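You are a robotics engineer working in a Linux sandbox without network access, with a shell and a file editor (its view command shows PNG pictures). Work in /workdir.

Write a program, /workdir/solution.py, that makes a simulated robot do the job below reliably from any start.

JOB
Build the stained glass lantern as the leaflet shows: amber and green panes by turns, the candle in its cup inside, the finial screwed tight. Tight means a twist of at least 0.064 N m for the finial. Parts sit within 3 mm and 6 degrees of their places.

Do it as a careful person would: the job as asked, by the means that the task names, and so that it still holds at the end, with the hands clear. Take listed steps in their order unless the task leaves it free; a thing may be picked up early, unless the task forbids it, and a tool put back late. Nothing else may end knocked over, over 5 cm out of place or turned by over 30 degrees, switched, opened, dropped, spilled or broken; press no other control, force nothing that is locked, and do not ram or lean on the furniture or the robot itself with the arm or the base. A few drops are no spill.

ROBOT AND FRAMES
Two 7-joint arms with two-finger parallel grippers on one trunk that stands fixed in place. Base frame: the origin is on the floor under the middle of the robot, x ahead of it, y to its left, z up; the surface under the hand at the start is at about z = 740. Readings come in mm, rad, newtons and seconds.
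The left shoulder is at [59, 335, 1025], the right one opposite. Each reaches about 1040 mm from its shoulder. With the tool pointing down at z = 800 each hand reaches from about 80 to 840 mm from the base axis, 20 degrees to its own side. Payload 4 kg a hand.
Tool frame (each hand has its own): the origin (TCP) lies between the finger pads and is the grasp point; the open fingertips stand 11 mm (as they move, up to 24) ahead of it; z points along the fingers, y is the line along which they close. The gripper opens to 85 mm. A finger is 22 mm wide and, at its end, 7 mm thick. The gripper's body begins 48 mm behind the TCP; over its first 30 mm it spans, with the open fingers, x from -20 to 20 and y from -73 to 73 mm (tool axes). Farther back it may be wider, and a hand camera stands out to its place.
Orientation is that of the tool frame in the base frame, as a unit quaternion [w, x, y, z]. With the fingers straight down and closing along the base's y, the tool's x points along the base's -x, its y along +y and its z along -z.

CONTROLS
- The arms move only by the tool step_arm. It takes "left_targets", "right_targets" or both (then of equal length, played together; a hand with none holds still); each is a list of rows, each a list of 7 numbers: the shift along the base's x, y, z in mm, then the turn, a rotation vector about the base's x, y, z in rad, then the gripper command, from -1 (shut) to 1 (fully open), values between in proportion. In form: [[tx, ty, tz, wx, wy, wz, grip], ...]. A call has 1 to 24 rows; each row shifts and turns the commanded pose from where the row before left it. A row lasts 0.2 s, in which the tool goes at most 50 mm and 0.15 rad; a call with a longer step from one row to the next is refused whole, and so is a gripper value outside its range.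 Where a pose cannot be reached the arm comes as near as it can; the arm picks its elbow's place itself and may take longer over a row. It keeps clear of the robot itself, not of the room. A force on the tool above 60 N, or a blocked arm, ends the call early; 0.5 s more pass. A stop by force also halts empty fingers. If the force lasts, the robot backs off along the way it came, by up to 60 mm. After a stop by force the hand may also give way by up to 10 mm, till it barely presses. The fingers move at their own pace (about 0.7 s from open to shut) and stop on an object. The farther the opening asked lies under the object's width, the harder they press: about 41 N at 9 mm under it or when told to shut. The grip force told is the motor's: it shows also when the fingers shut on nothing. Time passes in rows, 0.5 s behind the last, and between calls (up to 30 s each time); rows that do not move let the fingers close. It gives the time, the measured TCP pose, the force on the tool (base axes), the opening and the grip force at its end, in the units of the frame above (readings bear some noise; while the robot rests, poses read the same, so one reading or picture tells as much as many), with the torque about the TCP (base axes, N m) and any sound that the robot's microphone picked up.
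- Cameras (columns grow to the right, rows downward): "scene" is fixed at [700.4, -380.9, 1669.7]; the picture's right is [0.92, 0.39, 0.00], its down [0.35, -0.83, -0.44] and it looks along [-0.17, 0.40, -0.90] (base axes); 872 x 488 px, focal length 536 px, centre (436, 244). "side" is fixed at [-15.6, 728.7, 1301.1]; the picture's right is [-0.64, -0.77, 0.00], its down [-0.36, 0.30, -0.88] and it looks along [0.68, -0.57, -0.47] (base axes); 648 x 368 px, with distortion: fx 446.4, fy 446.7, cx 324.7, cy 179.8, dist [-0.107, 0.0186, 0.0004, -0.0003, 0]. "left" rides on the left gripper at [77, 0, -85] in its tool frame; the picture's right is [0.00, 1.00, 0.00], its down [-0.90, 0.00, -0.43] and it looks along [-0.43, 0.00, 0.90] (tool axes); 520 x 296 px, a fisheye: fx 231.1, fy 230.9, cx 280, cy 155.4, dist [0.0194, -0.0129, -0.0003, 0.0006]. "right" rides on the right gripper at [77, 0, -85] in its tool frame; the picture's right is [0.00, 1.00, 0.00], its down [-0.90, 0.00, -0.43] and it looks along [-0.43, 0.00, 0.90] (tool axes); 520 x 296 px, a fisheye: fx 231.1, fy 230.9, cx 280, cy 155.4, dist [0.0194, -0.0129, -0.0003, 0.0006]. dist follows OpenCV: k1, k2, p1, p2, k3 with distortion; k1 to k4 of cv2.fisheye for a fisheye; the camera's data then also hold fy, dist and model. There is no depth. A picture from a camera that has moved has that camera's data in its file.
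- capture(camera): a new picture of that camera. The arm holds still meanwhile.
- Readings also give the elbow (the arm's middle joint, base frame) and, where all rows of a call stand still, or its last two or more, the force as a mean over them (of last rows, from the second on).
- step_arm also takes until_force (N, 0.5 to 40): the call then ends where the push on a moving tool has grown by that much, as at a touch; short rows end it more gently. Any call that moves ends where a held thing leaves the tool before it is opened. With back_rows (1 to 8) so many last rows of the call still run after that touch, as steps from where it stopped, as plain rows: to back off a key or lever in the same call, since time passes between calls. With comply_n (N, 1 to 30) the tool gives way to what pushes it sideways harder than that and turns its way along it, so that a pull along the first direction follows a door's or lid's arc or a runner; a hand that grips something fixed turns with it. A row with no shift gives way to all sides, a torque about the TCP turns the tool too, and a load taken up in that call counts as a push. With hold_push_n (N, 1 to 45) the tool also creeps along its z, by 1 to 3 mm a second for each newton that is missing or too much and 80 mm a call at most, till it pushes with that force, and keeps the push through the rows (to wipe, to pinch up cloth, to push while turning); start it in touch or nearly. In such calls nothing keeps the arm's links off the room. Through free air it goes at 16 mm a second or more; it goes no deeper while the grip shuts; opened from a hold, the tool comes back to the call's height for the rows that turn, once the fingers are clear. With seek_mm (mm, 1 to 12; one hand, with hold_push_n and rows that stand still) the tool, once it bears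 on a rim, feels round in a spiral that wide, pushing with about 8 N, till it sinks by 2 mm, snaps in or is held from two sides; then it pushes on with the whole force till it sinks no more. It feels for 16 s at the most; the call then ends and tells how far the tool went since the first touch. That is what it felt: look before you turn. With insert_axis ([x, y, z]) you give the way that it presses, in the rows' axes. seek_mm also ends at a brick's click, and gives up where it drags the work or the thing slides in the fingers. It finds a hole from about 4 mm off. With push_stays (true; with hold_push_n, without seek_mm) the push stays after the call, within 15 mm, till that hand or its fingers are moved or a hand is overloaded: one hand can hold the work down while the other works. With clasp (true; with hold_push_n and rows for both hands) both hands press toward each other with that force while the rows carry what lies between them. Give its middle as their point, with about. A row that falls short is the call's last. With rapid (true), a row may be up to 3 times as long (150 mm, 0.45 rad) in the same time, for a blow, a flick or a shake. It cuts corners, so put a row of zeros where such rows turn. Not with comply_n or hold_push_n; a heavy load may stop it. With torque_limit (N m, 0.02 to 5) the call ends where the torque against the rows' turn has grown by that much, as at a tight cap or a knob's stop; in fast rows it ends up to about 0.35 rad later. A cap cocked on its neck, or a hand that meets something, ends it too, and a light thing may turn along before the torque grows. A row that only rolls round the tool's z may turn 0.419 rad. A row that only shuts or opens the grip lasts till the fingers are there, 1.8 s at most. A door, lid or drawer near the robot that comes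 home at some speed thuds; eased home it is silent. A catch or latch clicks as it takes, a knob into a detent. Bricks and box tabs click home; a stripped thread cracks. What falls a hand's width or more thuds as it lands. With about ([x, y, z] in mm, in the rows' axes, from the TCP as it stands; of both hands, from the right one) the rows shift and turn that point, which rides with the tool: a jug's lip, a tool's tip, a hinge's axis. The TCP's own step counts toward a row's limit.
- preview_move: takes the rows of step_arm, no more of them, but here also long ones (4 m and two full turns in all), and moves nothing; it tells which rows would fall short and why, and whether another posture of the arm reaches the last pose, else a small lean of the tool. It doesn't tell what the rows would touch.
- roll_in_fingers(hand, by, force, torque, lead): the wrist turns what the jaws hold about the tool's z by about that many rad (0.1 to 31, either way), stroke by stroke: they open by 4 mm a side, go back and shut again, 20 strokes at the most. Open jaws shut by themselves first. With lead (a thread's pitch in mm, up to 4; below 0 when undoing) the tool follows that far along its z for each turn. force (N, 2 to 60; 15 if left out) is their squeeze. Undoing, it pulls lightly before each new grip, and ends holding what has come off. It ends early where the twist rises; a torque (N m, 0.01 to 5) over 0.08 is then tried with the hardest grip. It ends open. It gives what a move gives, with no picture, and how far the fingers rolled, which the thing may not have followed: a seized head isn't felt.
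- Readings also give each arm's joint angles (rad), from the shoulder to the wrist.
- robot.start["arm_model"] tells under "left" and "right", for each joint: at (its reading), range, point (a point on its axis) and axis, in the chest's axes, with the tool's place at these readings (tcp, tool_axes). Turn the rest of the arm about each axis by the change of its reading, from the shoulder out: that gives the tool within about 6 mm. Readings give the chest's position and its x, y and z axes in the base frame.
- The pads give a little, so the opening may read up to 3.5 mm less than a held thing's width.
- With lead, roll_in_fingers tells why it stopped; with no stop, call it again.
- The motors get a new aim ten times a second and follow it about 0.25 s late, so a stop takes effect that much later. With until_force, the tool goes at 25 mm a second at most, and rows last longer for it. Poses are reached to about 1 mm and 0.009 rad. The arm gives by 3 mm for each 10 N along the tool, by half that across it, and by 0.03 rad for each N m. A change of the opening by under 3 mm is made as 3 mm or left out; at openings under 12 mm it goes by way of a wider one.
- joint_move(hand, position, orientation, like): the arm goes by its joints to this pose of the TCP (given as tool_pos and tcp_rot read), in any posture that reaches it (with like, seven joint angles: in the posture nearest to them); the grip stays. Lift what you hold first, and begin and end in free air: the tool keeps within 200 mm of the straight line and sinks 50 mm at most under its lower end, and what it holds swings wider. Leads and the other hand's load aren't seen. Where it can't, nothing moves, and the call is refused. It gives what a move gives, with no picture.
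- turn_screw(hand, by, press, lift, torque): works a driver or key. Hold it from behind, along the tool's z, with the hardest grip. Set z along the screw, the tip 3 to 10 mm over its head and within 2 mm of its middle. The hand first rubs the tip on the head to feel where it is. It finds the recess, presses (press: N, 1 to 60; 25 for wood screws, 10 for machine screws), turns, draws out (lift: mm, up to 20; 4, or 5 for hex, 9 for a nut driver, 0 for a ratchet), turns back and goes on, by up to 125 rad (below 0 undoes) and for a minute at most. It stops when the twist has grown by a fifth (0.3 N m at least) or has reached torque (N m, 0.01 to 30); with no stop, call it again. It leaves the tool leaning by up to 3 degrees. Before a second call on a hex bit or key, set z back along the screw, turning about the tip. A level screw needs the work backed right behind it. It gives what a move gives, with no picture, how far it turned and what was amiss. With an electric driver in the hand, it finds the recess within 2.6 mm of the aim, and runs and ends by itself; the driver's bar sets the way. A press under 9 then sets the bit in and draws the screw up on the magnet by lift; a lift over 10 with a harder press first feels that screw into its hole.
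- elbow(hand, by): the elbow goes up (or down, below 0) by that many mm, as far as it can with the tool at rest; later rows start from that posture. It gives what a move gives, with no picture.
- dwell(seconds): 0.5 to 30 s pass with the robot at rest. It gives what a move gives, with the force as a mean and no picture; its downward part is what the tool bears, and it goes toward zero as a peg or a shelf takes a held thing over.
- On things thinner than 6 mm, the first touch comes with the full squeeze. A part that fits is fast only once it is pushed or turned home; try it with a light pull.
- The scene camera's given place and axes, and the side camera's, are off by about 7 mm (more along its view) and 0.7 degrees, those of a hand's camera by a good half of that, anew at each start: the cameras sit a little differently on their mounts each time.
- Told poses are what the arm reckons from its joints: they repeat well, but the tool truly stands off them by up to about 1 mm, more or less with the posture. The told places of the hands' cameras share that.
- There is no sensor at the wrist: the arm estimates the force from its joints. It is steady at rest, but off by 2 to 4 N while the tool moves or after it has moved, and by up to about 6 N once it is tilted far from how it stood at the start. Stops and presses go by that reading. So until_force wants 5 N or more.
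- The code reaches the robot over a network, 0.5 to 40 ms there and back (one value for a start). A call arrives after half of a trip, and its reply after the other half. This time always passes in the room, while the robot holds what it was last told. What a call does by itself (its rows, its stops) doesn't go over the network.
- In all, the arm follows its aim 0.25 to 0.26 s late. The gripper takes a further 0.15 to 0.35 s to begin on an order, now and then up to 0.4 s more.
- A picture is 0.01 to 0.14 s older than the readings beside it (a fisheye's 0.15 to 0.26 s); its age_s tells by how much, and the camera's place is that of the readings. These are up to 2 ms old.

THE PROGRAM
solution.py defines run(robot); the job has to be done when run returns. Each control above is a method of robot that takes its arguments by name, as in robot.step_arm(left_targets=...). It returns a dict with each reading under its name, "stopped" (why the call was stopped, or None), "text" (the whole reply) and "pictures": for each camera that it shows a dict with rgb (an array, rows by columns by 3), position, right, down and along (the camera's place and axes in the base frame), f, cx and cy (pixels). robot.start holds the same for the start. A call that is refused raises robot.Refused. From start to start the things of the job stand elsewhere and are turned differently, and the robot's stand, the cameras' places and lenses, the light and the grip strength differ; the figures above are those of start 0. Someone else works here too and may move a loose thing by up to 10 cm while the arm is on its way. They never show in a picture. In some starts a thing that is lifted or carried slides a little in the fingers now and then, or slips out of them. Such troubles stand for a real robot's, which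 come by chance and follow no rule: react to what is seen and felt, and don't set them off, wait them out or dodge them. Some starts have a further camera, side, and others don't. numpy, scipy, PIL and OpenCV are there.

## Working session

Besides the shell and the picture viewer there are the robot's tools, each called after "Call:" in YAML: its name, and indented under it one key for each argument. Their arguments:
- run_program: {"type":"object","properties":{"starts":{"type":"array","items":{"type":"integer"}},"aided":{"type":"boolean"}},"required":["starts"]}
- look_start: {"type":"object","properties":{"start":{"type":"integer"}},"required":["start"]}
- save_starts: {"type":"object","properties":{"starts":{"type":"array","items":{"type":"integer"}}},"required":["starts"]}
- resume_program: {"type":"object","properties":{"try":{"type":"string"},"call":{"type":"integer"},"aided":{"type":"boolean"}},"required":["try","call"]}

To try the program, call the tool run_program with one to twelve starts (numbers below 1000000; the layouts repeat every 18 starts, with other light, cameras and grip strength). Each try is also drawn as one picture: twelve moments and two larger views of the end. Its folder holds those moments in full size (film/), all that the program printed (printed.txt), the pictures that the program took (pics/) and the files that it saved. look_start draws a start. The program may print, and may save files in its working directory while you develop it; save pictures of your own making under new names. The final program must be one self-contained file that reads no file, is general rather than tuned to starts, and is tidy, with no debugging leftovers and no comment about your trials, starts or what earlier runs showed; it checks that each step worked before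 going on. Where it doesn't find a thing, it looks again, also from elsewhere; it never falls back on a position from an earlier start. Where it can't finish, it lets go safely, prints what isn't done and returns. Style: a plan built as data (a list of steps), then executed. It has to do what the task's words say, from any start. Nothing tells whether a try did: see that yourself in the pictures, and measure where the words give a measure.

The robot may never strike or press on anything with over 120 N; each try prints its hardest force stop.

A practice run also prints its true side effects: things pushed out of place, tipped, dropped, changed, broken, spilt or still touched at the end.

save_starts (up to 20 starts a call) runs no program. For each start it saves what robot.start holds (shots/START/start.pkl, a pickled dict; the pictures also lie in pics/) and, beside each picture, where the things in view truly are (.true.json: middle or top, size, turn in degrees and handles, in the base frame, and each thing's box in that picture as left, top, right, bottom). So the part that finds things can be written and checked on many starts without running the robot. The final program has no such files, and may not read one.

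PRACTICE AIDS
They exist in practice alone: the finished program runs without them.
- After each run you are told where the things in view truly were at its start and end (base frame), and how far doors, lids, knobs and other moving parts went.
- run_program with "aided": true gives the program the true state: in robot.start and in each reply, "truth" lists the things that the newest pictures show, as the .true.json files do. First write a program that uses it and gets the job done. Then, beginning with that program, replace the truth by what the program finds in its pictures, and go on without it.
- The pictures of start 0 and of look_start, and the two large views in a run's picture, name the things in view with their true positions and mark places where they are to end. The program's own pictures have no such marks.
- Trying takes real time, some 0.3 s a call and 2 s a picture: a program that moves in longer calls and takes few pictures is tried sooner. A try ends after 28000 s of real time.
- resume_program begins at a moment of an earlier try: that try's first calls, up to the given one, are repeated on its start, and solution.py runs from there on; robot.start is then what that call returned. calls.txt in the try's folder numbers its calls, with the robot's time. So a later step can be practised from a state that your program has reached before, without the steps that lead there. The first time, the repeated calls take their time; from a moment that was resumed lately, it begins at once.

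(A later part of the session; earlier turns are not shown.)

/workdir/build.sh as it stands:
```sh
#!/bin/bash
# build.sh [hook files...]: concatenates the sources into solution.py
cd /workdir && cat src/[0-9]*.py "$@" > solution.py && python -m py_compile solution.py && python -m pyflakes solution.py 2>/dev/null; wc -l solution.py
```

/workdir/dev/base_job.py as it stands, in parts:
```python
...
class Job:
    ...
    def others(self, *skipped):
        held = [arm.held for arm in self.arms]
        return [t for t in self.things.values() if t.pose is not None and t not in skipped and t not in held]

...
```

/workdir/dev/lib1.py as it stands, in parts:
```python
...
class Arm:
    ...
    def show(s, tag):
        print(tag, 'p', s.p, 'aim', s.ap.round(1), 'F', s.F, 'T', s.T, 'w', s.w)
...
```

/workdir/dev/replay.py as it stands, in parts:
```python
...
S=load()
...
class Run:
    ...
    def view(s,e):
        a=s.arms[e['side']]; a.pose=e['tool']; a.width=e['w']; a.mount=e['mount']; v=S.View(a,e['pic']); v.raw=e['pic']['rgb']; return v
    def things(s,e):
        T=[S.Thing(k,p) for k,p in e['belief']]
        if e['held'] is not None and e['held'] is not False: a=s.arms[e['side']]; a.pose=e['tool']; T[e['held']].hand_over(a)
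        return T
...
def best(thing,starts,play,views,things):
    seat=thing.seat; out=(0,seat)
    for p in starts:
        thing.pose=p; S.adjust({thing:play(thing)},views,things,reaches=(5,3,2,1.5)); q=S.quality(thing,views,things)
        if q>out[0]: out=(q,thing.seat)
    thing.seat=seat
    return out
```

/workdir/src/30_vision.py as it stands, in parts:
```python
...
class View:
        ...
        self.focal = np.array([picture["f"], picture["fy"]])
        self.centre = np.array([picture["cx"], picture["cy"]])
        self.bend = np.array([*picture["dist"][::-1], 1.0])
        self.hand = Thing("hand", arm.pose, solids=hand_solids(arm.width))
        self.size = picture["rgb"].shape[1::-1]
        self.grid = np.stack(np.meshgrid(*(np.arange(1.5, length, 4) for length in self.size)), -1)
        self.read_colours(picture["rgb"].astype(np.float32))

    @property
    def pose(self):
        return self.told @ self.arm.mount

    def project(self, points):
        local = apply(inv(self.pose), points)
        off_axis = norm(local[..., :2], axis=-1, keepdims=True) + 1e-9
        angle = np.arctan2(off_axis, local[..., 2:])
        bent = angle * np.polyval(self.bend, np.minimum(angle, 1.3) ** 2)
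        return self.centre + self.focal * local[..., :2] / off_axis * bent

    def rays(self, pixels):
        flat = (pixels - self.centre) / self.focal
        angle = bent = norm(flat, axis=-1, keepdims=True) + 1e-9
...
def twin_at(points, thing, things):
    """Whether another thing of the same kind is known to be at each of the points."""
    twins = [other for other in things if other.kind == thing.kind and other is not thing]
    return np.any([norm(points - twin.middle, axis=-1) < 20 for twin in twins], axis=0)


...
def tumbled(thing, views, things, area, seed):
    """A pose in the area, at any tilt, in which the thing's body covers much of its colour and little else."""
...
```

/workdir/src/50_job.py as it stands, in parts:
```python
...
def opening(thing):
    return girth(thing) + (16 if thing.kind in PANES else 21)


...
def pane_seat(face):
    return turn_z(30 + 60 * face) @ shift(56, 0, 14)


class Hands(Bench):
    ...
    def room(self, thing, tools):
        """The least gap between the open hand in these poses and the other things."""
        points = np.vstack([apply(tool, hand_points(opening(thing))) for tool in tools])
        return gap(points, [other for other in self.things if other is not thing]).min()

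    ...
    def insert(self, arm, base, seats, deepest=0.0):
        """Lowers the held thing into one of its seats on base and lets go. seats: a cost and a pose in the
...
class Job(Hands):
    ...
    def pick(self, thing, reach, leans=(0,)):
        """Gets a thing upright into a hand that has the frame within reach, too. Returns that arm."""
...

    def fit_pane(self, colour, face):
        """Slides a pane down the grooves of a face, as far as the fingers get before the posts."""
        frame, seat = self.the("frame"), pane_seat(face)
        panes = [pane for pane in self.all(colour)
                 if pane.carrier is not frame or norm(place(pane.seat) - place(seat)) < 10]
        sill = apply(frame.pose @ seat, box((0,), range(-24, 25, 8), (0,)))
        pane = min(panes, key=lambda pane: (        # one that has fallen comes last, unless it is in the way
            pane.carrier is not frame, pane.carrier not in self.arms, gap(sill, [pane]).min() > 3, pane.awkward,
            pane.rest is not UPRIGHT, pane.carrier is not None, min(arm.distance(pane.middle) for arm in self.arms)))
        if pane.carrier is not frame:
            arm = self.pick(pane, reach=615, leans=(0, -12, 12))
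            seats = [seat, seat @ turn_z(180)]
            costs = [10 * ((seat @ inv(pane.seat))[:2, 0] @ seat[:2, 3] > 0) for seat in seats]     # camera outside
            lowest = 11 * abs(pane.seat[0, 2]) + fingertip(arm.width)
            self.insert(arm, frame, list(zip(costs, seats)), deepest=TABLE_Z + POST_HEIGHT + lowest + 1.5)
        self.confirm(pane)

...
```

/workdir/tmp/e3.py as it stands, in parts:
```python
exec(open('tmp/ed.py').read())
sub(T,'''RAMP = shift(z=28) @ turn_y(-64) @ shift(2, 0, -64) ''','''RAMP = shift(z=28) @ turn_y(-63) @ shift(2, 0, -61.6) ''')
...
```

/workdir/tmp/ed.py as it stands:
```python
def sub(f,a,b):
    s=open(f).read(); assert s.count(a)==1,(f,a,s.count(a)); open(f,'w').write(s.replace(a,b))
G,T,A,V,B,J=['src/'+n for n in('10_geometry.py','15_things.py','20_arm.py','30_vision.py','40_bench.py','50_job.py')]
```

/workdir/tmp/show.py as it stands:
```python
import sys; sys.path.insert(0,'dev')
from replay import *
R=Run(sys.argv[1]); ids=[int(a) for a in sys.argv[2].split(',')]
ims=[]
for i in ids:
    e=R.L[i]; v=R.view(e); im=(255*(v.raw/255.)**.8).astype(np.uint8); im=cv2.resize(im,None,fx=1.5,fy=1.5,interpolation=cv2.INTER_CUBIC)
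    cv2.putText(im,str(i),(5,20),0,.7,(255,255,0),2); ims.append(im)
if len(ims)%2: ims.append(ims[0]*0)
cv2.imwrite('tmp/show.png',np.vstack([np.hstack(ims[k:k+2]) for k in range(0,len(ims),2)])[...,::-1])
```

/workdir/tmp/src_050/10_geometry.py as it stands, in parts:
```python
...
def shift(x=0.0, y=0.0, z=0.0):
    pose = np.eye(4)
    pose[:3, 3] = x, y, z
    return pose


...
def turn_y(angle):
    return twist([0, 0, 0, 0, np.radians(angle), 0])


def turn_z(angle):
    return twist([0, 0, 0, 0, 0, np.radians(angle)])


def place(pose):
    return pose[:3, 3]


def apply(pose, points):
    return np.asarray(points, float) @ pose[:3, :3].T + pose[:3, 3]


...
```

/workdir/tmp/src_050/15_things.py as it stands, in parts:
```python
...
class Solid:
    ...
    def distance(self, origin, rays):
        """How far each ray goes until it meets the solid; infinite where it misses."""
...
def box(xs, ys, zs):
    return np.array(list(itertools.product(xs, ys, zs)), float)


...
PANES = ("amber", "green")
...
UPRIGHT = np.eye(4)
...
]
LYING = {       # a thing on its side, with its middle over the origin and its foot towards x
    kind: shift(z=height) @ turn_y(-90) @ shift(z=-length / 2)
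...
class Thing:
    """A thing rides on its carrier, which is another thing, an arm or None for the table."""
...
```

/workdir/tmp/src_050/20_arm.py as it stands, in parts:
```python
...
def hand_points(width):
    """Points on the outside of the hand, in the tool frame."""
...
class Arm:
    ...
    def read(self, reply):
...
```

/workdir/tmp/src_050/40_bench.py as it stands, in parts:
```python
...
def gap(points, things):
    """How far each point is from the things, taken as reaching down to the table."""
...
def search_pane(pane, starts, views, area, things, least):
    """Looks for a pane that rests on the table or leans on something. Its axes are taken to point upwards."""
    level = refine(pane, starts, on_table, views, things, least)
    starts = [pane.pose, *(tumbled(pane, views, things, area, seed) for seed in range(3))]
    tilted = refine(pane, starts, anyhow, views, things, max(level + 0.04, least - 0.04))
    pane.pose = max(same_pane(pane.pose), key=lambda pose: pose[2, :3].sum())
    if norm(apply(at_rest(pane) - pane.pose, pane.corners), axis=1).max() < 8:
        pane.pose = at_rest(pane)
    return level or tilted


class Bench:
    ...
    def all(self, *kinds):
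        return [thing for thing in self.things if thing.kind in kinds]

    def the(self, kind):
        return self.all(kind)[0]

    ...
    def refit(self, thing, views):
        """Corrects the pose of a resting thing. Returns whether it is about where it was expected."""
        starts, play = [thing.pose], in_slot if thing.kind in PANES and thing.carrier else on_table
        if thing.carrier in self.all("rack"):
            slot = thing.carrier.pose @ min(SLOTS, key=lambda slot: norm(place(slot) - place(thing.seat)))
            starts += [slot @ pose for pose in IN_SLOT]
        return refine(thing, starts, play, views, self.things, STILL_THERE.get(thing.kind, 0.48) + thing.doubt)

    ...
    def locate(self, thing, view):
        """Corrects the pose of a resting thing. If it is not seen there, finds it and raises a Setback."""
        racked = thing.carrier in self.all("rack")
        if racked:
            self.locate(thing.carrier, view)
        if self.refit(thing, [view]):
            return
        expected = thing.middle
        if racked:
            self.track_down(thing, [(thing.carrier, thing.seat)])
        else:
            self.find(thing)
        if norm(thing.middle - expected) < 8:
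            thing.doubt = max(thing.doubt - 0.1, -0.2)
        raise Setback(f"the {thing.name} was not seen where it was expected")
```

Call:
run_program:
  starts: [3049,3053,3054,3055]
  aided: true

```text
start 3049: the program ran to its end; ended at 382 s after 326 calls; force stops 0; side effects: none; picture: runs/052_start3049/film.png
truly, at the start (base frame, mm): lantern frame middle [692.0, 116.0, 797.0], turned 109.0 degrees; candle cup middle [527.0, 135.0, 752.0], turned -14.0 degrees; lantern candle middle [463.0, 159.0, 761.0], turned -173.0 degrees; amber pane middle [556.0, 345.0, 798.0], turned -69.0 degrees; amber pane middle [601.0, 362.0, 798.0], turned -69.0 degrees; amber pane middle [646.0, 379.0, 798.0], turned -69.0 degrees; green pane middle [495.0, -115.0, 798.0], turned -92.0 degrees; green pane middle [543.0, -117.0, 798.0], turned -92.0 degrees; green pane middle [591.0, -119.0, 798.0], turned -92.0 degrees; lantern roof middle [594.0, 573.0, 778.0], turned 150.0 degrees; finial middle [663.0, -76.0, 752.0], turned -47.0 degrees; pane rack middle [599.0, 361.0, 754.0], turned -69.0 degrees; pane rack middle [541.0, -117.0, 754.0], turned -92.0 degrees
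truly, at the end (base frame, mm): lantern frame middle [551.0, 15.0, 797.0], turned 139.0 degrees; candle cup middle [518.0, 138.0, 752.0], turned -20.0 degrees; lantern candle middle [463.0, 159.0, 761.0], turned -173.0 degrees; amber pane middle [588.0, 57.0, 804.0], turned -41.0 degrees; amber pane middle [496.0, 25.0, 804.0], turned -101.0 degrees; amber pane middle [569.0, -38.0, 804.0], turned 19.0 degrees; green pane middle [533.0, 68.0, 804.0], turned 19.0 degrees; green pane middle [515.0, -27.0, 804.0], turned -41.0 degrees; green pane middle [606.0, 4.0, 804.0], turned 79.0 degrees; lantern roof middle [594.0, 573.0, 778.0], turned 150.0 degrees; finial middle [663.0, -76.0, 752.0], turned -47.0 degrees; pane rack middle [599.0, 362.0, 754.0], turned -69.0 degrees; pane rack middle [541.0, -117.0, 754.0], turned -92.0 degrees
[18] fit_pane amber 0 | CARDS
[24] fit_pane amber 0 | the amber pane was not seen where it was expected
[38] fit_pane green 1 | CARDS
The lantern is built.

start 3053: the program ran to its end; ended at 2119 s after 940 calls; force stops 0; side effects: none; picture: runs/052_start3053/film.png
truly, at the start (base frame, mm): lantern frame middle [696.0, -11.0, 797.0], turned 87.0 degrees; candle cup middle [461.0, -39.0, 752.0], turned -143.0 degrees; lantern candle middle [531.0, -126.0, 761.0], turned -92.0 degrees; amber pane middle [680.0, 307.0, 798.0], turned -125.0 degrees; amber pane middle [719.0, 279.0, 798.0], turned -125.0 degrees; amber pane middle [759.0, 252.0, 798.0], turned -125.0 degrees; green pane middle [636.0, -187.0, 798.0], turned -84.0 degrees; green pane middle [684.0, -182.0, 798.0], turned -84.0 degrees; green pane middle [731.0, -176.0, 798.0], turned -84.0 degrees; lantern roof middle [746.0, 491.0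, 778.0], turned 60.0 degrees; finial middle [636.0, -278.0, 752.0], turned -79.0 degrees; pane rack middle [718.0, 280.0, 754.0], turned -125.0 degrees; pane rack middle [682.0, -182.0, 754.0], turned -84.0 degrees
truly, at the end (base frame, mm): lantern frame middle [501.0, 84.0, 797.0], turned 99.0 degrees; candle cup middle [461.0, -39.0, 752.0], turned -143.0 degrees; lantern candle middle [531.0, -126.0, 761.0], turned -92.0 degrees; amber pane middle [676.0, 232.0, 758.0], turned 58.0 degrees; amber pane middle [678.0, 292.0, 770.0], turned 58.0 degrees; amber pane middle [522.0, 137.0, 804.0], turned -21.0 degrees; green pane middle [636.0, -187.0, 798.0], turned -84.0 degrees; green pane middle [684.0, -182.0, 798.0], turned -84.0 degrees; green pane middle [731.0, -176.0, 798.0], turned -84.0 degrees; lantern roof middle [746.0, 491.0, 778.0], turned 60.0 degrees; finial middle [636.0, -278.0, 752.0], turned -79.0 degrees; pane rack middle [682.0, -182.0, 754.0], turned -84.0 degrees; pane rack middle [718.0, 280.0, 754.0], turned -125.0 degrees
[12] fit_pane amber 0 | CARDS
[16] fit_pane amber 0 | the amber pane was not seen where it was expected
[21] fit_pane amber 0 | the amber pane was not seen where it was expected
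[21] fit_pane amber 0 | no hand can get at the amber pane
[29] fit_pane amber 0 | the amber pane does not go into its seat
[35] fit_pane amber 0 | the amber pane does not go into its seat
[38] fit_pane amber 0 | the amber pane was not seen where it was expected
[39] fit_pane amber 0 | the fingers missed the amber pane
[43] fit_pane amber 2 | no hand can get at the amber pane
[43] fit_pane amber 2 | no hand can get at the amber pane
[43] fit_pane amber 2 | no hand can get at the amber pane
[64] fit_pane amber 2 | the amber pane is not found
[82] fit_pane amber 2 | the amber pane is not found
[100] fit_pane amber 2 | the amber pane is not found
[118] fit_pane amber 2 | the amber pane is not found
[136] fit_pane amber 2 | the amber pane is not found
[154] fit_pane amber 2 | the amber pane is not found
[172] fit_pane amber 2 | the amber pane is not found
[190] fit_pane amber 2 | the amber pane is not found
[208] fit_pane amber 2 | the amber pane is not found
Not done: slide amber pane 2 into the frame; slide amber pane 3 into the frame; slide green pane 1 into the frame; slide green pane 2 into the frame; slide green pane 3 into the frame; take the hands away

start 3054: the program ran to its end; ended at 1913 s after 831 calls; force stops 0; side effects: none; picture: runs/052_start3054/film.png
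truly, at the start (base frame, mm): lantern frame middle [614.0, 42.0, 797.0], turned -89.0 degrees; candle cup middle [585.0, 211.0, 752.0], turned -161.0 degrees; lantern candle middle [437.0, -53.0, 761.0], turned 178.0 degrees; amber pane middle [521.0, 319.0, 798.0], turned -87.0 degrees; amber pane middle [569.0, 322.0, 798.0], turned -87.0 degrees; amber pane middle [617.0, 324.0, 798.0], turned -87.0 degrees; green pane middle [457.0, -192.0, 798.0], turned -98.0 degrees; green pane middle [504.0, -199.0, 798.0], turned -98.0 degrees; green pane middle [552.0, -206.0, 798.0], turned -98.0 degrees; lantern roof middle [725.0, 532.0, 778.0], turned -83.0 degrees; finial middle [636.0, -305.0, 752.0], turned 97.0 degrees; pane rack middle [503.0, -198.0, 754.0], turned -98.0 degrees; pane rack middle [567.0, 321.0, 754.0], turned -87.0 degrees
truly, at the end (base frame, mm): lantern frame middle [562.0, -1.0, 797.0], turned -92.0 degrees; candle cup middle [585.0, 211.0, 752.0], turned -161.0 degrees; lantern candle middle [437.0, -53.0, 761.0], turned 178.0 degrees; amber pane middle [555.0, 319.0, 814.0], turned -87.0 degrees; amber pane middle [570.0, 322.0, 798.0], turned -87.0 degrees; amber pane middle [617.0, 324.0, 798.0], turned -87.0 degrees; green pane middle [457.0, -192.0, 798.0], turned -98.0 degrees; green pane middle [504.0, -199.0, 798.0], turned -98.0 degrees; green pane middle [552.0, -206.0, 798.0], turned -98.0 degrees; lantern roof middle [725.0, 532.0, 778.0], turned -83.0 degrees; finial middle [636.0, -305.0, 752.0], turned 97.0 degrees; pane rack middle [503.0, -198.0, 754.0], turned -98.0 degrees; pane rack middle [567.0, 321.0, 754.0], turned -87.0 degrees
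[12] fit_pane amber 0 | CARDS
[29] recover | the amber pane is not found
[35] fit_pane amber 0 | the amber pane was not seen where it was expected
[53] fit_pane amber 0 | the amber pane is not found
[71] fit_pane amber 0 | the amber pane is not found
[89] fit_pane amber 0 | the amber pane is not found
[107] fit_pane amber 0 | the amber pane is not found
[125] fit_pane amber 0 | the amber pane is not found
[143] fit_pane amber 0 | the amber pane is not found
[161] fit_pane amber 0 | the amber pane is not found
[179] fit_pane amber 0 | the amber pane is not found
[197] fit_pane amber 0 | the amber pane is not found
[215] fit_pane amber 0 | the amber pane is not found
Not done: slide amber pane 1 into the frame; slide amber pane 2 into the frame; slide amber pane 3 into the frame; slide green pane 1 into the frame; slide green pane 2 into the frame; slide green pane 3 into the frame; take the hands away

start 3055: the program ran to its end; ended at 696 s after 526 calls; force stops 0; side effects: none; picture: runs/052_start3055/film.png
truly, at the start (base frame, mm): lantern frame middle [619.0, 18.0, 797.0], turned -36.0 degrees; candle cup middle [478.0, 190.0, 752.0], turned 25.0 degrees; lantern candle middle [424.0, 31.0, 761.0], turned 81.0 degrees; amber pane middle [619.0, 212.0, 798.0], turned -100.0 degrees; amber pane middle [667.0, 204.0, 798.0], turned -100.0 degrees; amber pane middle [714.0, 196.0, 798.0], turned -100.0 degrees; green pane middle [421.0, -170.0, 798.0], turned -89.0 degrees; green pane middle [469.0, -170.0, 798.0], turned -89.0 degrees; green pane middle [517.0, -169.0, 798.0], turned -89.0 degrees; lantern roof middle [475.0, 405.0, 778.0], turned 156.0 degrees; finial middle [628.0, -222.0, 752.0], turned 148.0 degrees; pane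 rack middle [468.0, -170.0, 754.0], turned -89.0 degrees; pane rack middle [665.0, 204.0, 754.0], turned -100.0 degrees
truly, at the end (base frame, mm): lantern frame middle [561.0, -8.0, 797.0], turned -40.0 degrees; candle cup middle [478.0, 190.0, 752.0], turned 25.0 degrees; lantern candle middle [424.0, 31.0, 761.0], turned 81.0 degrees; amber pane middle [597.0, 35.0, 804.0], turned 140.0 degrees; amber pane middle [506.0, 2.0, 804.0], turned -101.0 degrees; amber pane middle [580.0, -61.0, 804.0], turned 20.0 degrees; green pane middle [616.0, -19.0, 804.0], turned 80.0 degrees; green pane middle [525.0, -52.0, 804.0], turned 140.0 degrees; green pane middle [543.0, 44.0, 804.0], turned 20.0 degrees; lantern roof middle [475.0, 405.0, 778.0], turned 156.0 degrees; finial middle [628.0, -222.0, 752.0], turned 148.0 degrees; pane rack middle [473.0, -168.0, 754.0], turned -88.0 degrees
[12] fit_pane amber 0 | CARDS
[33] fit_pane green 1 | CARDS
[37] fit_pane green 1 | no hand can get at the green pane
[37] fit_pane green 1 | no hand can get at the green pane
[48] fit_pane green 3 | there is no free place to pass the green pane on
[56] fit_pane green 5 | no hand can get at the green pane
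[62] fit_pane green 5 | the fingers missed the green pane
[69] fit_pane green 5 | something slipped out of the right hand
The lantern is built.
```

```bash
cd /workdir; ./build.sh > /dev/null; awk '/^\[13\]/,/^\[19\]/' runs/052_start3054/notes.txt | grep -v "on_table FAIL" | cut -c1-150; echo; awk '/^\[13\]/,/^\[24\]/' runs/052_start3053/notes.txt | grep -v "on_table FAIL\|fit rack" | cut -c1-150; python tmp/show.py runs/052_start3054 13,14,15,16; cp tmp/show.png tmp/show_a.png;  python tmp/show.py runs/052_start3053 13,16,20,47; python -c "
import cv2,numpy as np
a,b=cv2.imread('tmp/show_a.png'),cv2.imread('tmp/show.png'); cv2.imwrite('tmp/show.png',cv2.resize(np.vstack([a,b]),None,fx=.85,fy=.85,interpolation=cv2.INTER_AREA))"
```

```text
[13] t=99 call=78 left views_of<find<track_down<recover w=68.0 [562.2, 319.4, 948.5]
   fit amber in_slot FAIL [0.25, 0.11, 0.2, 0.22, 0.22] moved [0.0, 0.0, 0.0] err [-34.2, -0.5, -16.0] tilt 25/2.4
[14] t=104 call=81 left look_from<look_at<views_of<find w=68.0 [499.6, 245.4, 999.6]
   fit amber in_slot FAIL [0.23, 0.19, 0.22, 0.15, 0.25] moved [0.0, 0.0, 0.0] err [-34.2, -0.5, -16.0] tilt 25/2.4
[15] t=108 call=84 left look_from<look_at<views_of<find w=68.0 [628.3, 293.5, 999.8]
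   fit amber in_slot FAIL [0.2, 0.17, 0.19, 0.13, 0.21] moved [0.0, 0.0, 0.0] err [-34.2, -0.5, -16.0] tilt 25/2.4
[16] t=112 call=87 left look_from<look_at<views_of<find w=68.0 [549.0, 405.2, 999.2]
   fit amber in_slot FAIL [0.2, 0.14, 0.21, 0.14, 0.18] moved [0.0, 0.0, 0.0] err [-34.2, -0.5, -16.0] tilt 25/2.4
   fit amber anyhow FAIL [0.33, 0.58, 0.0, 0.54] moved [0.0, 0.0, 0.0] err [-23.9, -3.4, -8.0] tilt 5/0.0
[17] t=122 call=91 left look_from<look_at<find<track_down w=68.0 [439.0, 382.7, 909.8]
   fit amber in_slot FAIL [0.2, 0.14, 0.21, 0.14, 0.18] moved [0.0, 0.0, 0.0] err [-34.2, -0.5, -16.0] tilt 25/2.4
   fit amber anyhow FAIL [0.37, 0.0, 0.33, 0.26] moved [0.0, 0.0, 0.0] err [-23.9, -3.4, -8.0] tilt 5/0.0
[18] t=129 call=94 left look_from<look_at<find<track_down w=68.0 [600.6, 500.7, 909.6]
   fit amber in_slot FAIL [0.2, 0.14, 0.21, 0.14, 0.18] moved [0.0, 0.0, 0.0] err [-34.2, -0.5, -16.0] tilt 25/2.4
   fit amber anyhow FAIL [0.34, 0.0, 0.26, 0.0] moved [0.0, 0.0, 0.0] err [-23.9, -3.4, -8.0] tilt 5/0.0
[19] t=136 call=97 left look_from<look_at<find<track_down w=68.0 [490.4, 136.2, 909.9]

[13] t=122 call=93 left views_of<find<track_down<recover w=68.0 [710.0, 289.9, 947.1]
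   fit amber in_slot OK [0.1, 0.18, 0.59, 0.41, 0.34] moved [1.0, 2.7, 0.0] err [-31.7, 23.4, -16.2] tilt 25/4.5
== fit_pane amber 0 t 123.0
[14] t=127 call=99 left grasp<take<take<pick w=72.1 [676.2, 315.9, 905.7]
   fit amber in_slot FAIL [0.38, 0.4, 0.37, 0.28, 0.33] moved [0.0, 0.0, 0.0] err [-31.6, 23.3, -16.2] tilt 25/4.5
[15] t=127 call=101 left views_of<find<track_down<locate w=72.1 [676.2, 315.9, 905.7]
   fit amber in_slot FAIL [0.37, 0.42, 0.37, 0.29, 0.34] moved [0.0, 0.0, 0.0] err [-31.6, 23.3, -16.2] tilt 25/4.5
[16] t=136 call=105 left look_from<look_at<views_of<find w=72.1 [650.4, 229.3, 998.5]
   fit amber in_slot OK [0.27, 0.48, 0.27, 0.3, 0.3] moved [-3.3, -3.1, 0.1] err [-27.7, 14.8, -16.2] tilt 25/5.8
SETBACK the amber pane was not seen where it was expected
== recover t 135.7
== fit_pane amber 0 t 138.1
[17] t=147 call=113 left grasp<take<take<pick w=72.1 [685.3, 302.7, 905.7]
   fit amber in_slot FAIL [0.34, 0.36, 0.33, 0.22, 0.18] moved [0.0, 0.0, 0.0] err [-27.6, 14.9, -16.2] tilt 25/5.8
[18] t=148 call=115 left views_of<find<track_down<locate w=72.1 [685.3, 302.7, 905.6]
   fit amber in_slot FAIL [0.33, 0.37, 0.35, 0.27, 0.2] moved [0.0, 0.0, 0.0] err [-27.6, 14.9, -16.2] tilt 25/5.8
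[19] t=156 call=119 left look_from<look_at<views_of<find w=72.1 [667.7, 218.9, 998.6]
   fit amber in_slot FAIL [0.28, 0.28, 0.28, 0.21, 0.2] moved [0.0, 0.0, 0.0] err [-27.6, 14.9, -16.2] tilt 25/5.8
[20] t=160 call=122 left look_from<look_at<views_of<find w=72.1 [678.4, 325.2, 999.9]
   fit amber in_slot FAIL [0.37, 0.31, 0.22, 0.22, 0.2] moved [0.0, 0.0, 0.0] err [-27.6, 14.9, -16.2] tilt 25/5.8
[21] t=164 call=125 left look_from<look_at<views_of<find w=72.1 [643.1, 382.8, 1000.0]
   fit amber in_slot FAIL [0.35, 0.27, 0.24, 0.21, 0.24] moved [0.0, 0.0, 0.0] err [-27.6, 14.9, -16.2] tilt 25/5.8
   fit amber anyhow OK [0.31, 0.83, 0.42, 0.82] moved [46.3, -26.5, 119.9] err [1.1, 0.2, 0.6] tilt 25/155.0
SETBACK the amber pane was not seen where it was expected
== recover t 164.4
== put_down t 168.6
== fit_pane amber 0 t 168.6
SETBACK no hand can get at the amber pane
== recover t 168.6
== fit_pane amber 0 t 170.1
[22] t=173 call=134 left grasp<take<take<pick w=72.1 [717.5, 280.4, 909.7]
   fit amber in_slot OK [0.74, 0.43, 0.7, 0.27, 0.0] moved [0.9, 0.9, -0.0] err [-0.4, 2.1, -0.0] tilt 5/1.2
[23] t=180 call=141 left grasp<take<take<pick w=56.1 [720.3, 280.3, 849.5]
   fit amber in_slot OK [0.21, 0.2, 0.63, 0.28, 0.0] moved [-1.3, -1.8, 0.0] err [-4.3, 0.1, -0.0] tilt 5/0.9
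[24] t=193 call=148 left look_at_load<insert<fit_pane w=56.1 [518.7, 138.7, 987.0]
```

View /workdir/tmp/show.png

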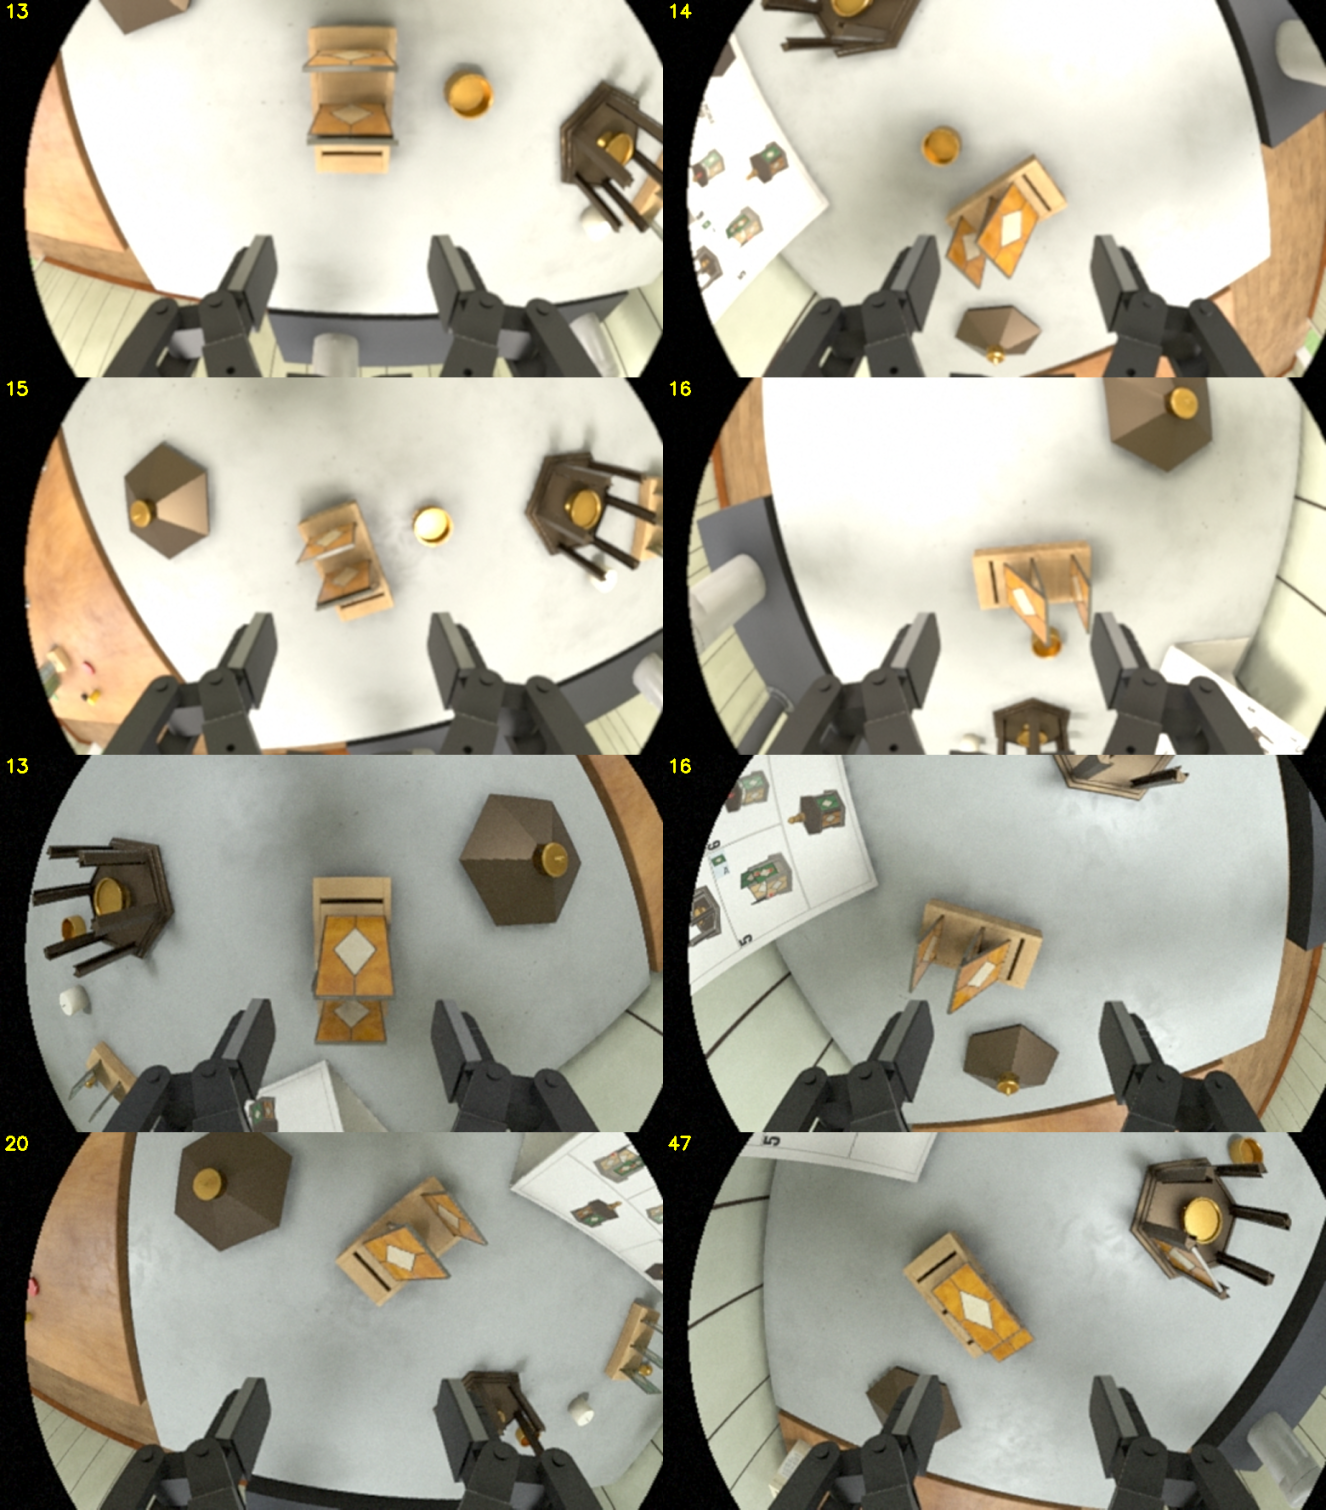

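```bash
cd /workdir; cat > tmp/cards.py <<'EOF'
import sys; sys.path.insert(0,'dev')
from replay import *
S.twin_at=lambda points,thing,things: np.any([np.linalg.norm(points-t.middle,axis=-1)<15 for t in things if t.kind==thing.kind and t is not thing],axis=0)
for run,i0,kind in (('052_start3054',13,'amber'),('052_start3053',18,'amber'),('051_start3049',61,'green'),('052_start3055',34,'green'),('052_start3055',13,'amber')):
    R=Run('runs/'+run); e=R.L[i0]; T=R.things(R.L[i0-1] if i0!=18 else R.L[12]); T=[S.Thing(t.kind,t.pose) for t in T]
    ids=[k for k in range(i0,i0+4) if 'find' in R.L[k]['tag']]
    V=[R.view(R.L[k]) for k in ids]
    tr=[t for k in ids for t in R.L[k]['truth'] if t['name']==kind+' pane' and 8<t['tilt']]
    if not tr: print(run,'no lean',len(V)); continue
    tr=tr[0]
    hand=S.place((R.L[i0-1] if i0!=18 else R.L[12])['tool'])
    th=min((t for t in T if t.kind==kind),key=lambda t:np.linalg.norm(t.middle-hand))
    st=[t.pose@S.turn_z(f)@S.shift(-foot,0,20)@S.turn_y(np.degrees(np.arctan2(foot-2,80))) for t in T if t.kind==kind and t is not th for f in(0,180) for foot in(25,40)]
    out=[]
    for s in st:
        q,seat=best(th,[s],S.anyhow,V,T); out.append((round(float(q),2),int(np.linalg.norm(S.apply(seat,[0,0,50])-tr['centre']))))
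    print(run,len(V),tr['tilt'],out)
EOF
python tmp/cards.py
```

```text
052_start3054 4 25 [(0.77, 1), (0.76, 1), (0.31, 19), (0.27, 35), (0.0, 37), (0.33, 36), (0.25, 70), (0.47, 79)]
052_start3053 4 25 [(0.0, 37), (0.46, 84), (0.0, 37), (0.41, 38), (0.53, 20), (0.31, 31), (0.84, 1), (0.84, 1)]
051_start3049 4 29 [(0.0, 40), (0.5, 86), (0.0, 40), (0.52, 49), (0.51, 33), (0.36, 42), (0.0, 40), (0.35, 24)]
052_start3055 4 23 [(0.46, 71), (0.48, 83), (0.0, 39), (0.43, 38), (0.49, 26), (0.43, 37), (0.91, 1), (0.91, 1)]
052_start3055 4 23 [(0.74, 0), (0.52, 9), (0.34, 22), (0.28, 32), (0.0, 40), (0.36, 38), (0.28, 68), (0.52, 78)]
```

```bash
cd /workdir; cat > /tmp/e.py <<'EOF'
exec(open('tmp/ed.py').read())
sub(V,'''axis=-1) < 20 for twin in twins]''','''axis=-1) < 15 for twin in twins]''')
sub(T,'''LYING = {  ''','''LEANING = [turn_z(side) @ shift(-30, 0, 20) @ turn_y(20) for side in (0, 180)]      # on a rack, against a pane
LYING = {  ''')
sub(B,'''    starts = [pane.pose, *(tumbled(pane, views, things, area, seed) for seed in range(3))]
''','''    starts = [pane.pose, *(tumbled(pane, views, things, area, seed) for seed in range(3))]
    starts += [twin.pose @ pose for twin in things if twin.kind == pane.kind and twin.is_racked for pose in LEANING]
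''')
sub(T,'''    @property
    def middle(self):''','''    @property
    def is_racked(self):
        return isinstance(self.carrier, Thing) and self.carrier.kind == "rack"

    @property
    def middle(self):''')
sub(B,'''        if thing.carrier in self.all("rack"):
            slot''','''        if thing.is_racked:
            slot''')
sub(B,'''        racked = thing.carrier in self.all("rack")
        if racked:
            self.locate(thing.carrier, view)''','''        if thing.is_racked:
            self.locate(thing.carrier, view)''')
sub(B,'''        if racked:
            self.track_down''','''        if thing.is_racked:
            self.track_down''')
s=open(J).read()
a=s.index('    def fit_pane('); b=s.index('        if pane.carrier is not frame:\n            arm = self.pick(pane')
s=s[:a]+'''    def pane_for(self, colour, seat):
        """The pane that is bound for a seat. One that has fallen comes last, unless it is in the way of the others."""
        frame = self.the("frame")
        panes = [pane for pane in self.all(colour)
                 if pane.carrier is not frame or norm(place(pane.seat) - place(seat)) < 10]
        needed = np.vstack([apply(frame.pose @ seat, box((0,), range(-24, 25, 8), (0,))),
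                            *(apply(pane.pose, [0, 0, 90]) for pane in panes if pane.is_racked)])
        in_the_way = [pane for pane in panes if pane.carrier is None and gap(needed, [pane]).min() < 6]
        for pane in in_the_way:
            pane.awkward = True
        return min(panes, key=lambda pane: (
            pane.carrier is not frame, pane.carrier not in self.arms, pane not in in_the_way, pane.awkward,
            pane.rest is not UPRIGHT, pane.is_racked, min(arm.distance(pane.middle) for arm in self.arms)))

    def fit_pane(self, colour, face):
        """Slides a pane down the grooves of a face, as far as the fingers get before the posts."""
        frame, seat = self.the("frame"), pane_seat(face)
        pane = self.pane_for(colour, seat)
'''+s[b:]
open(J,'w').write(s)
EOF
python /tmp/e.py; grep -n "awkward" src/*.py; cat > dev/sill.py <<'EOF'
EOF
./build.sh dev/hook.py dev/cards.py
```

```text
src/15_things.py:148:        self.awkward = False    # whether the fingers failed to get at it where it is
src/50_job.py:105:        thing.awkward = True
src/50_job.py:128:        thing.awkward = True
src/50_job.py:137:        thing.awkward = False
src/50_job.py:447:        thing.pose, thing.awkward = shift(*way) @ at_rest(thing), False
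src/50_job.py:482:        pane.awkward = True
src/50_job.py:517:        if thing.carrier is None and (thing.awkward or thing.rest is ON_EDGE):
src/50_job.py:550:            pane.awkward = True
src/50_job.py:552:            pane.carrier is not frame, pane.carrier not in self.arms, pane not in in_the_way, pane.awkward,
1804 solution.py
```

```bash
cd /workdir; cat > /tmp/e.py <<'EOF'
exec(open('tmp/ed.py').read())
s=open(J).read()
a=s.index('    def pane_for('); b=s.index('    def fit_pane(')
s=s[:a]+'''    def pane_for(self, colour, seat):
        """The pane that is bound for a seat. One that has fallen comes last, unless it lies across that seat."""
        frame = self.the("frame")
        panes = [pane for pane in self.all(colour)
                 if pane.carrier is not frame or norm(place(pane.seat) - place(seat)) < 10]
        sill = apply(frame.pose @ seat, box((0,), range(-24, 25, 8), (0,)))
        return min(panes, key=lambda pane: (
            pane.carrier is not frame, pane.carrier not in self.arms, gap(sill, [pane]).min() > 3, pane.awkward,
            pane.rest is not UPRIGHT, pane.is_racked, min(arm.distance(pane.middle) for arm in self.arms)))

'''+s[b:]
open(J,'w').write(s)
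sub(J,'''        """The least gap between the open hand in these poses and the other things."""
        points = np.vstack([apply(tool, hand_points(opening(thing))) for tool in tools])
''','''        """The least gap between the open hand in these poses and the other things. Around a standing pane
        the space between the fingers counts too, lest they catch two."""
        widths = [opening(thing)] + [0] * (thing.kind in PANES and thing.rest is UPRIGHT)
        points = np.vstack([apply(tool, hand_points(width)) for tool in tools for width in widths])
''')
EOF
python /tmp/e.py; ./build.sh dev/hook.py dev/cards.py
```

```text
1802 solution.py
```

Call:
run_program:
  starts: [3053,3054,3056,3057]
  aided: true

```text
start 3053: the program ran to its end; ended at 1225 s after 596 calls; force stops 1, the hardest at 60 N; side effects: none; picture: runs/053_start3053/film.png
truly, at the start (base frame, mm): lantern frame middle [696.0, -11.0, 797.0], turned 87.0 degrees; candle cup middle [461.0, -39.0, 752.0], turned -143.0 degrees; lantern candle middle [531.0, -126.0, 761.0], turned -92.0 degrees; amber pane middle [680.0, 307.0, 798.0], turned -125.0 degrees; amber pane middle [719.0, 279.0, 798.0], turned -125.0 degrees; amber pane middle [759.0, 252.0, 798.0], turned -125.0 degrees; green pane middle [636.0, -187.0, 798.0], turned -84.0 degrees; green pane middle [684.0, -182.0, 798.0], turned -84.0 degrees; green pane middle [731.0, -176.0, 798.0], turned -84.0 degrees; lantern roof middle [746.0, 491.0, 778.0], turned 60.0 degrees; finial middle [636.0, -278.0, 752.0], turned -79.0 degrees; pane rack middle [718.0, 280.0, 754.0], turned -125.0 degrees; pane rack middle [682.0, -182.0, 754.0], turned -84.0 degrees
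truly, at the end (base frame, mm): lantern frame middle [405.0, 97.0, 797.0], turned 104.0 degrees; candle cup middle [461.0, -39.0, 752.0], turned -143.0 degrees; lantern candle middle [531.0, -126.0, 761.0], turned -92.0 degrees; amber pane middle [372.0, 92.0, 780.0], turned -166.0 degrees; amber pane middle [720.0, 278.0, 798.0], turned -125.0 degrees; amber pane middle [420.0, 151.0, 804.0], turned -16.0 degrees; green pane middle [636.0, -187.0, 798.0], turned -84.0 degrees; green pane middle [684.0, -182.0, 798.0], turned -84.0 degrees; green pane middle [731.0, -176.0, 798.0], turned -84.0 degrees; lantern roof middle [746.0, 491.0, 778.0], turned 60.0 degrees; finial middle [636.0, -278.0, 752.0], turned -79.0 degrees; pane rack middle [682.0, -182.0, 754.0], turned -84.0 degrees
[12] fit_pane amber 0 | CARDS
[12] recover | the left hand did not get to its goal (out of reach)
[13] fit_pane amber 0 | the fingers missed the amber pane
[24] fit_pane amber 0 | the amber pane is not seen down in its seat
[24] fit_pane amber 0 | no hand can get at the amber pane
[45] fit_pane amber 2 | the amber pane is not found
[55] fit_pane amber 2 | the amber pane was not seen where it was expected
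[72] fit_pane amber 2 | the amber pane is not found
[89] fit_pane amber 2 | the amber pane is not found
[89] fit_pane amber 2 | the left hand did not get to its goal (out of reach)
[89] recover | the left hand did not get to its goal (out of reach)
[89] fit_pane amber 2 | the left hand did not get to its goal (out of reach)
[89] recover | the left hand did not get to its goal (out of reach)
[89] fit_pane amber 2 | the left hand did not get to its goal (out of reach)
[89] recover | the left hand did not get to its goal (out of reach)
[106] fit_pane amber 2 | the amber pane is not found
[106] fit_pane amber 2 | the left hand did not get to its goal (out of reach)
[106] recover | the left hand did not get to its goal (out of reach)
[106] fit_pane amber 2 | the left hand did not get to its goal (stopped in row 1 (left hand): the force on the tool passed its limit at 60 N (the readings are from after the stop); the commanded pose is now the measured one)
[106] fit_pane amber 2 | the left hand did not get to its goal (out of reach)
[106] recover | the left hand did not get to its goal (out of reach)
[123] fit_pane amber 2 | the amber pane is not found
Not done: slide amber pane 2 into the frame; slide amber pane 3 into the frame; slide green pane 1 into the frame; slide green pane 2 into the frame; slide green pane 3 into the frame; take the hands away

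start 3054: the program ran to its end; ended at 551 s after 408 calls; force stops 0; side effects: none; picture: runs/053_start3054/film.png
truly, at the start (base frame, mm): lantern frame middle [614.0, 42.0, 797.0], turned -89.0 degrees; candle cup middle [585.0, 211.0, 752.0], turned -161.0 degrees; lantern candle middle [437.0, -53.0, 761.0], turned 178.0 degrees; amber pane middle [521.0, 319.0, 798.0], turned -87.0 degrees; amber pane middle [569.0, 322.0, 798.0], turned -87.0 degrees; amber pane middle [617.0, 324.0, 798.0], turned -87.0 degrees; green pane middle [457.0, -192.0, 798.0], turned -98.0 degrees; green pane middle [504.0, -199.0, 798.0], turned -98.0 degrees; green pane middle [552.0, -206.0, 798.0], turned -98.0 degrees; lantern roof middle [725.0, 532.0, 778.0], turned -83.0 degrees; finial middle [636.0, -305.0, 752.0], turned 97.0 degrees; pane rack middle [503.0, -198.0, 754.0], turned -98.0 degrees; pane rack middle [567.0, 321.0, 754.0], turned -87.0 degrees
truly, at the end (base frame, mm): 
[12] fit_pane amber 0 | CARDS
[16] fit_pane amber 0 | no hand can get at the amber pane
[16] fit_pane amber 0 | no hand can get at the amber pane
[33] fit_pane amber 4 | the rack was not seen where it was expected
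[39] fit_pane green 1 | CARDS
[43] fit_pane green 1 | no hand can get at the green pane
[43] fit_pane green 1 | no hand can get at the green pane
The lantern is built.

start 3056: the program ran to its end; ended at 455 s after 366 calls; force stops 0; side effects: none; picture: runs/053_start3056/film.png
truly, at the start (base frame, mm): lantern frame middle [623.0, 101.0, 797.0], turned -48.0 degrees; candle cup middle [381.0, 183.0, 752.0], turned 2.0 degrees; lantern candle middle [384.0, 40.0, 761.0], turned -80.0 degrees; amber pane middle [586.0, 309.0, 798.0], turned -93.0 degrees; amber pane middle [634.0, 306.0, 798.0], turned -93.0 degrees; amber pane middle [682.0, 303.0, 798.0], turned -93.0 degrees; green pane middle [459.0, -109.0, 798.0], turned -123.0 degrees; green pane middle [499.0, -135.0, 798.0], turned -123.0 degrees; green pane middle [539.0, -160.0, 798.0], turned -123.0 degrees; lantern roof middle [472.0, 570.0, 778.0], turned -153.0 degrees; finial middle [618.0, -276.0, 752.0], turned 153.0 degrees; pane rack middle [498.0, -134.0, 754.0], turned -123.0 degrees; pane rack middle [632.0, 306.0, 754.0], turned -93.0 degrees
truly, at the end (base frame, mm): lantern frame middle [563.0, 4.0, 797.0], turned -56.0 degrees; candle cup middle [381.0, 183.0, 752.0], turned 2.0 degrees; lantern candle middle [385.0, 57.0, 761.0], turned -96.0 degrees; amber pane middle [609.0, 34.0, 804.0], turned 124.0 degrees; amber pane middle [512.0, 29.0, 804.0], turned -116.0 degrees; amber pane middle [566.0, -52.0, 804.0], turned 4.0 degrees; green pane middle [517.0, -28.0, 804.0], turned 124.0 degrees; green pane middle [613.0, -22.0, 804.0], turned -116.0 degrees; green pane middle [559.0, 59.0, 804.0], turned 4.0 degrees; lantern roof middle [472.0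, 570.0, 778.0], turned -153.0 degrees; finial middle [618.0, -276.0, 752.0], turned 153.0 degrees; pane rack middle [498.0, -135.0, 754.0], turned -122.0 degrees; pane rack middle [632.0, 306.0, 754.0], turned -93.0 degrees
[9] fetch_frame | something slipped out of the left hand
[17] fit_pane amber 0 | something slipped out of the left hand
[32] fit_pane green 1 | CARDS
[36] fit_pane green 1 | no hand can get at the green pane
[36] fit_pane green 1 | no hand can get at the green pane
[47] fit_pane green 3 | the right hand did not get to its goal (out of reach)
The lantern is built.

start 3057: the program ran to its end; ended at 77 s after 60 calls; force stops 0; side effects: none; picture: runs/053_start3057/film.png
truly, at the start (base frame, mm): lantern frame middle [725.0, 27.0, 797.0], turned 121.0 degrees; candle cup middle [506.0, 107.0, 752.0], turned 111.0 degrees; lantern candle middle [495.0, -67.0, 761.0], turned -121.0 degrees; amber pane middle [619.0, 233.0, 798.0], turned -94.0 degrees; amber pane middle [667.0, 230.0, 798.0], turned -94.0 degrees; amber pane middle [715.0, 227.0, 798.0], turned -94.0 degrees; green pane middle [498.0, -234.0, 798.0], turned -85.0 degrees; green pane middle [546.0, -230.0, 798.0], turned -85.0 degrees; green pane middle [594.0, -225.0, 798.0], turned -85.0 degrees; lantern roof middle [729.0, 369.0, 778.0], turned -177.0 degrees; finial middle [728.0, -248.0, 752.0], turned -22.0 degrees; pane rack middle [544.0, -230.0, 754.0], turned -85.0 degrees; pane rack middle [666.0, 230.0, 754.0], turned -94.0 degrees
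truly, at the end (base frame, mm): lantern frame middle [725.0, 27.0, 797.0], turned 121.0 degrees; candle cup middle [506.0, 107.0, 752.0], turned 111.0 degrees; lantern candle middle [495.0, -67.0, 761.0], turned -121.0 degrees; amber pane middle [619.0, 233.0, 798.0], turned -94.0 degrees; amber pane middle [667.0, 230.0, 798.0], turned -94.0 degrees; amber pane middle [715.0, 227.0, 798.0], turned -94.0 degrees; green pane middle [498.0, -234.0, 798.0], turned -85.0 degrees; green pane middle [546.0, -230.0, 798.0], turned -85.0 degrees; green pane middle [594.0, -225.0, 798.0], turned -85.0 degrees; lantern roof middle [729.0, 369.0, 778.0], turned -177.0 degrees; finial middle [728.0, -248.0, 752.0], turned -22.0 degrees; pane rack middle [544.0, -230.0, 754.0], turned -85.0 degrees; pane rack middle [666.0, 230.0, 754.0], turned -94.0 degrees
[7] fetch_frame | there is no free way for the frame
[7] fetch_frame | there is no free way for the frame
[7] fetch_frame | there is no free way for the frame
[7] fetch_frame | there is no free way for the frame
[7] fetch_frame | there is no free way for the frame
[7] fetch_frame | there is no free way for the frame
[7] fetch_frame | there is no free way for the frame
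[7] fetch_frame | there is no free way for the frame
[7] fetch_frame | there is no free way for the frame
[7] fetch_frame | there is no free way for the frame
[7] fetch_frame | there is no free way for the frame
[7] fetch_frame | there is no free way for the frame
Not done: bring the frame within reach of both hands; slide amber pane 1 into the frame; slide amber pane 2 into the frame; slide amber pane 3 into the frame; slide green pane 1 into the frame; slide green pane 2 into the frame; slide green pane 3 into the frame; take the hands away
```

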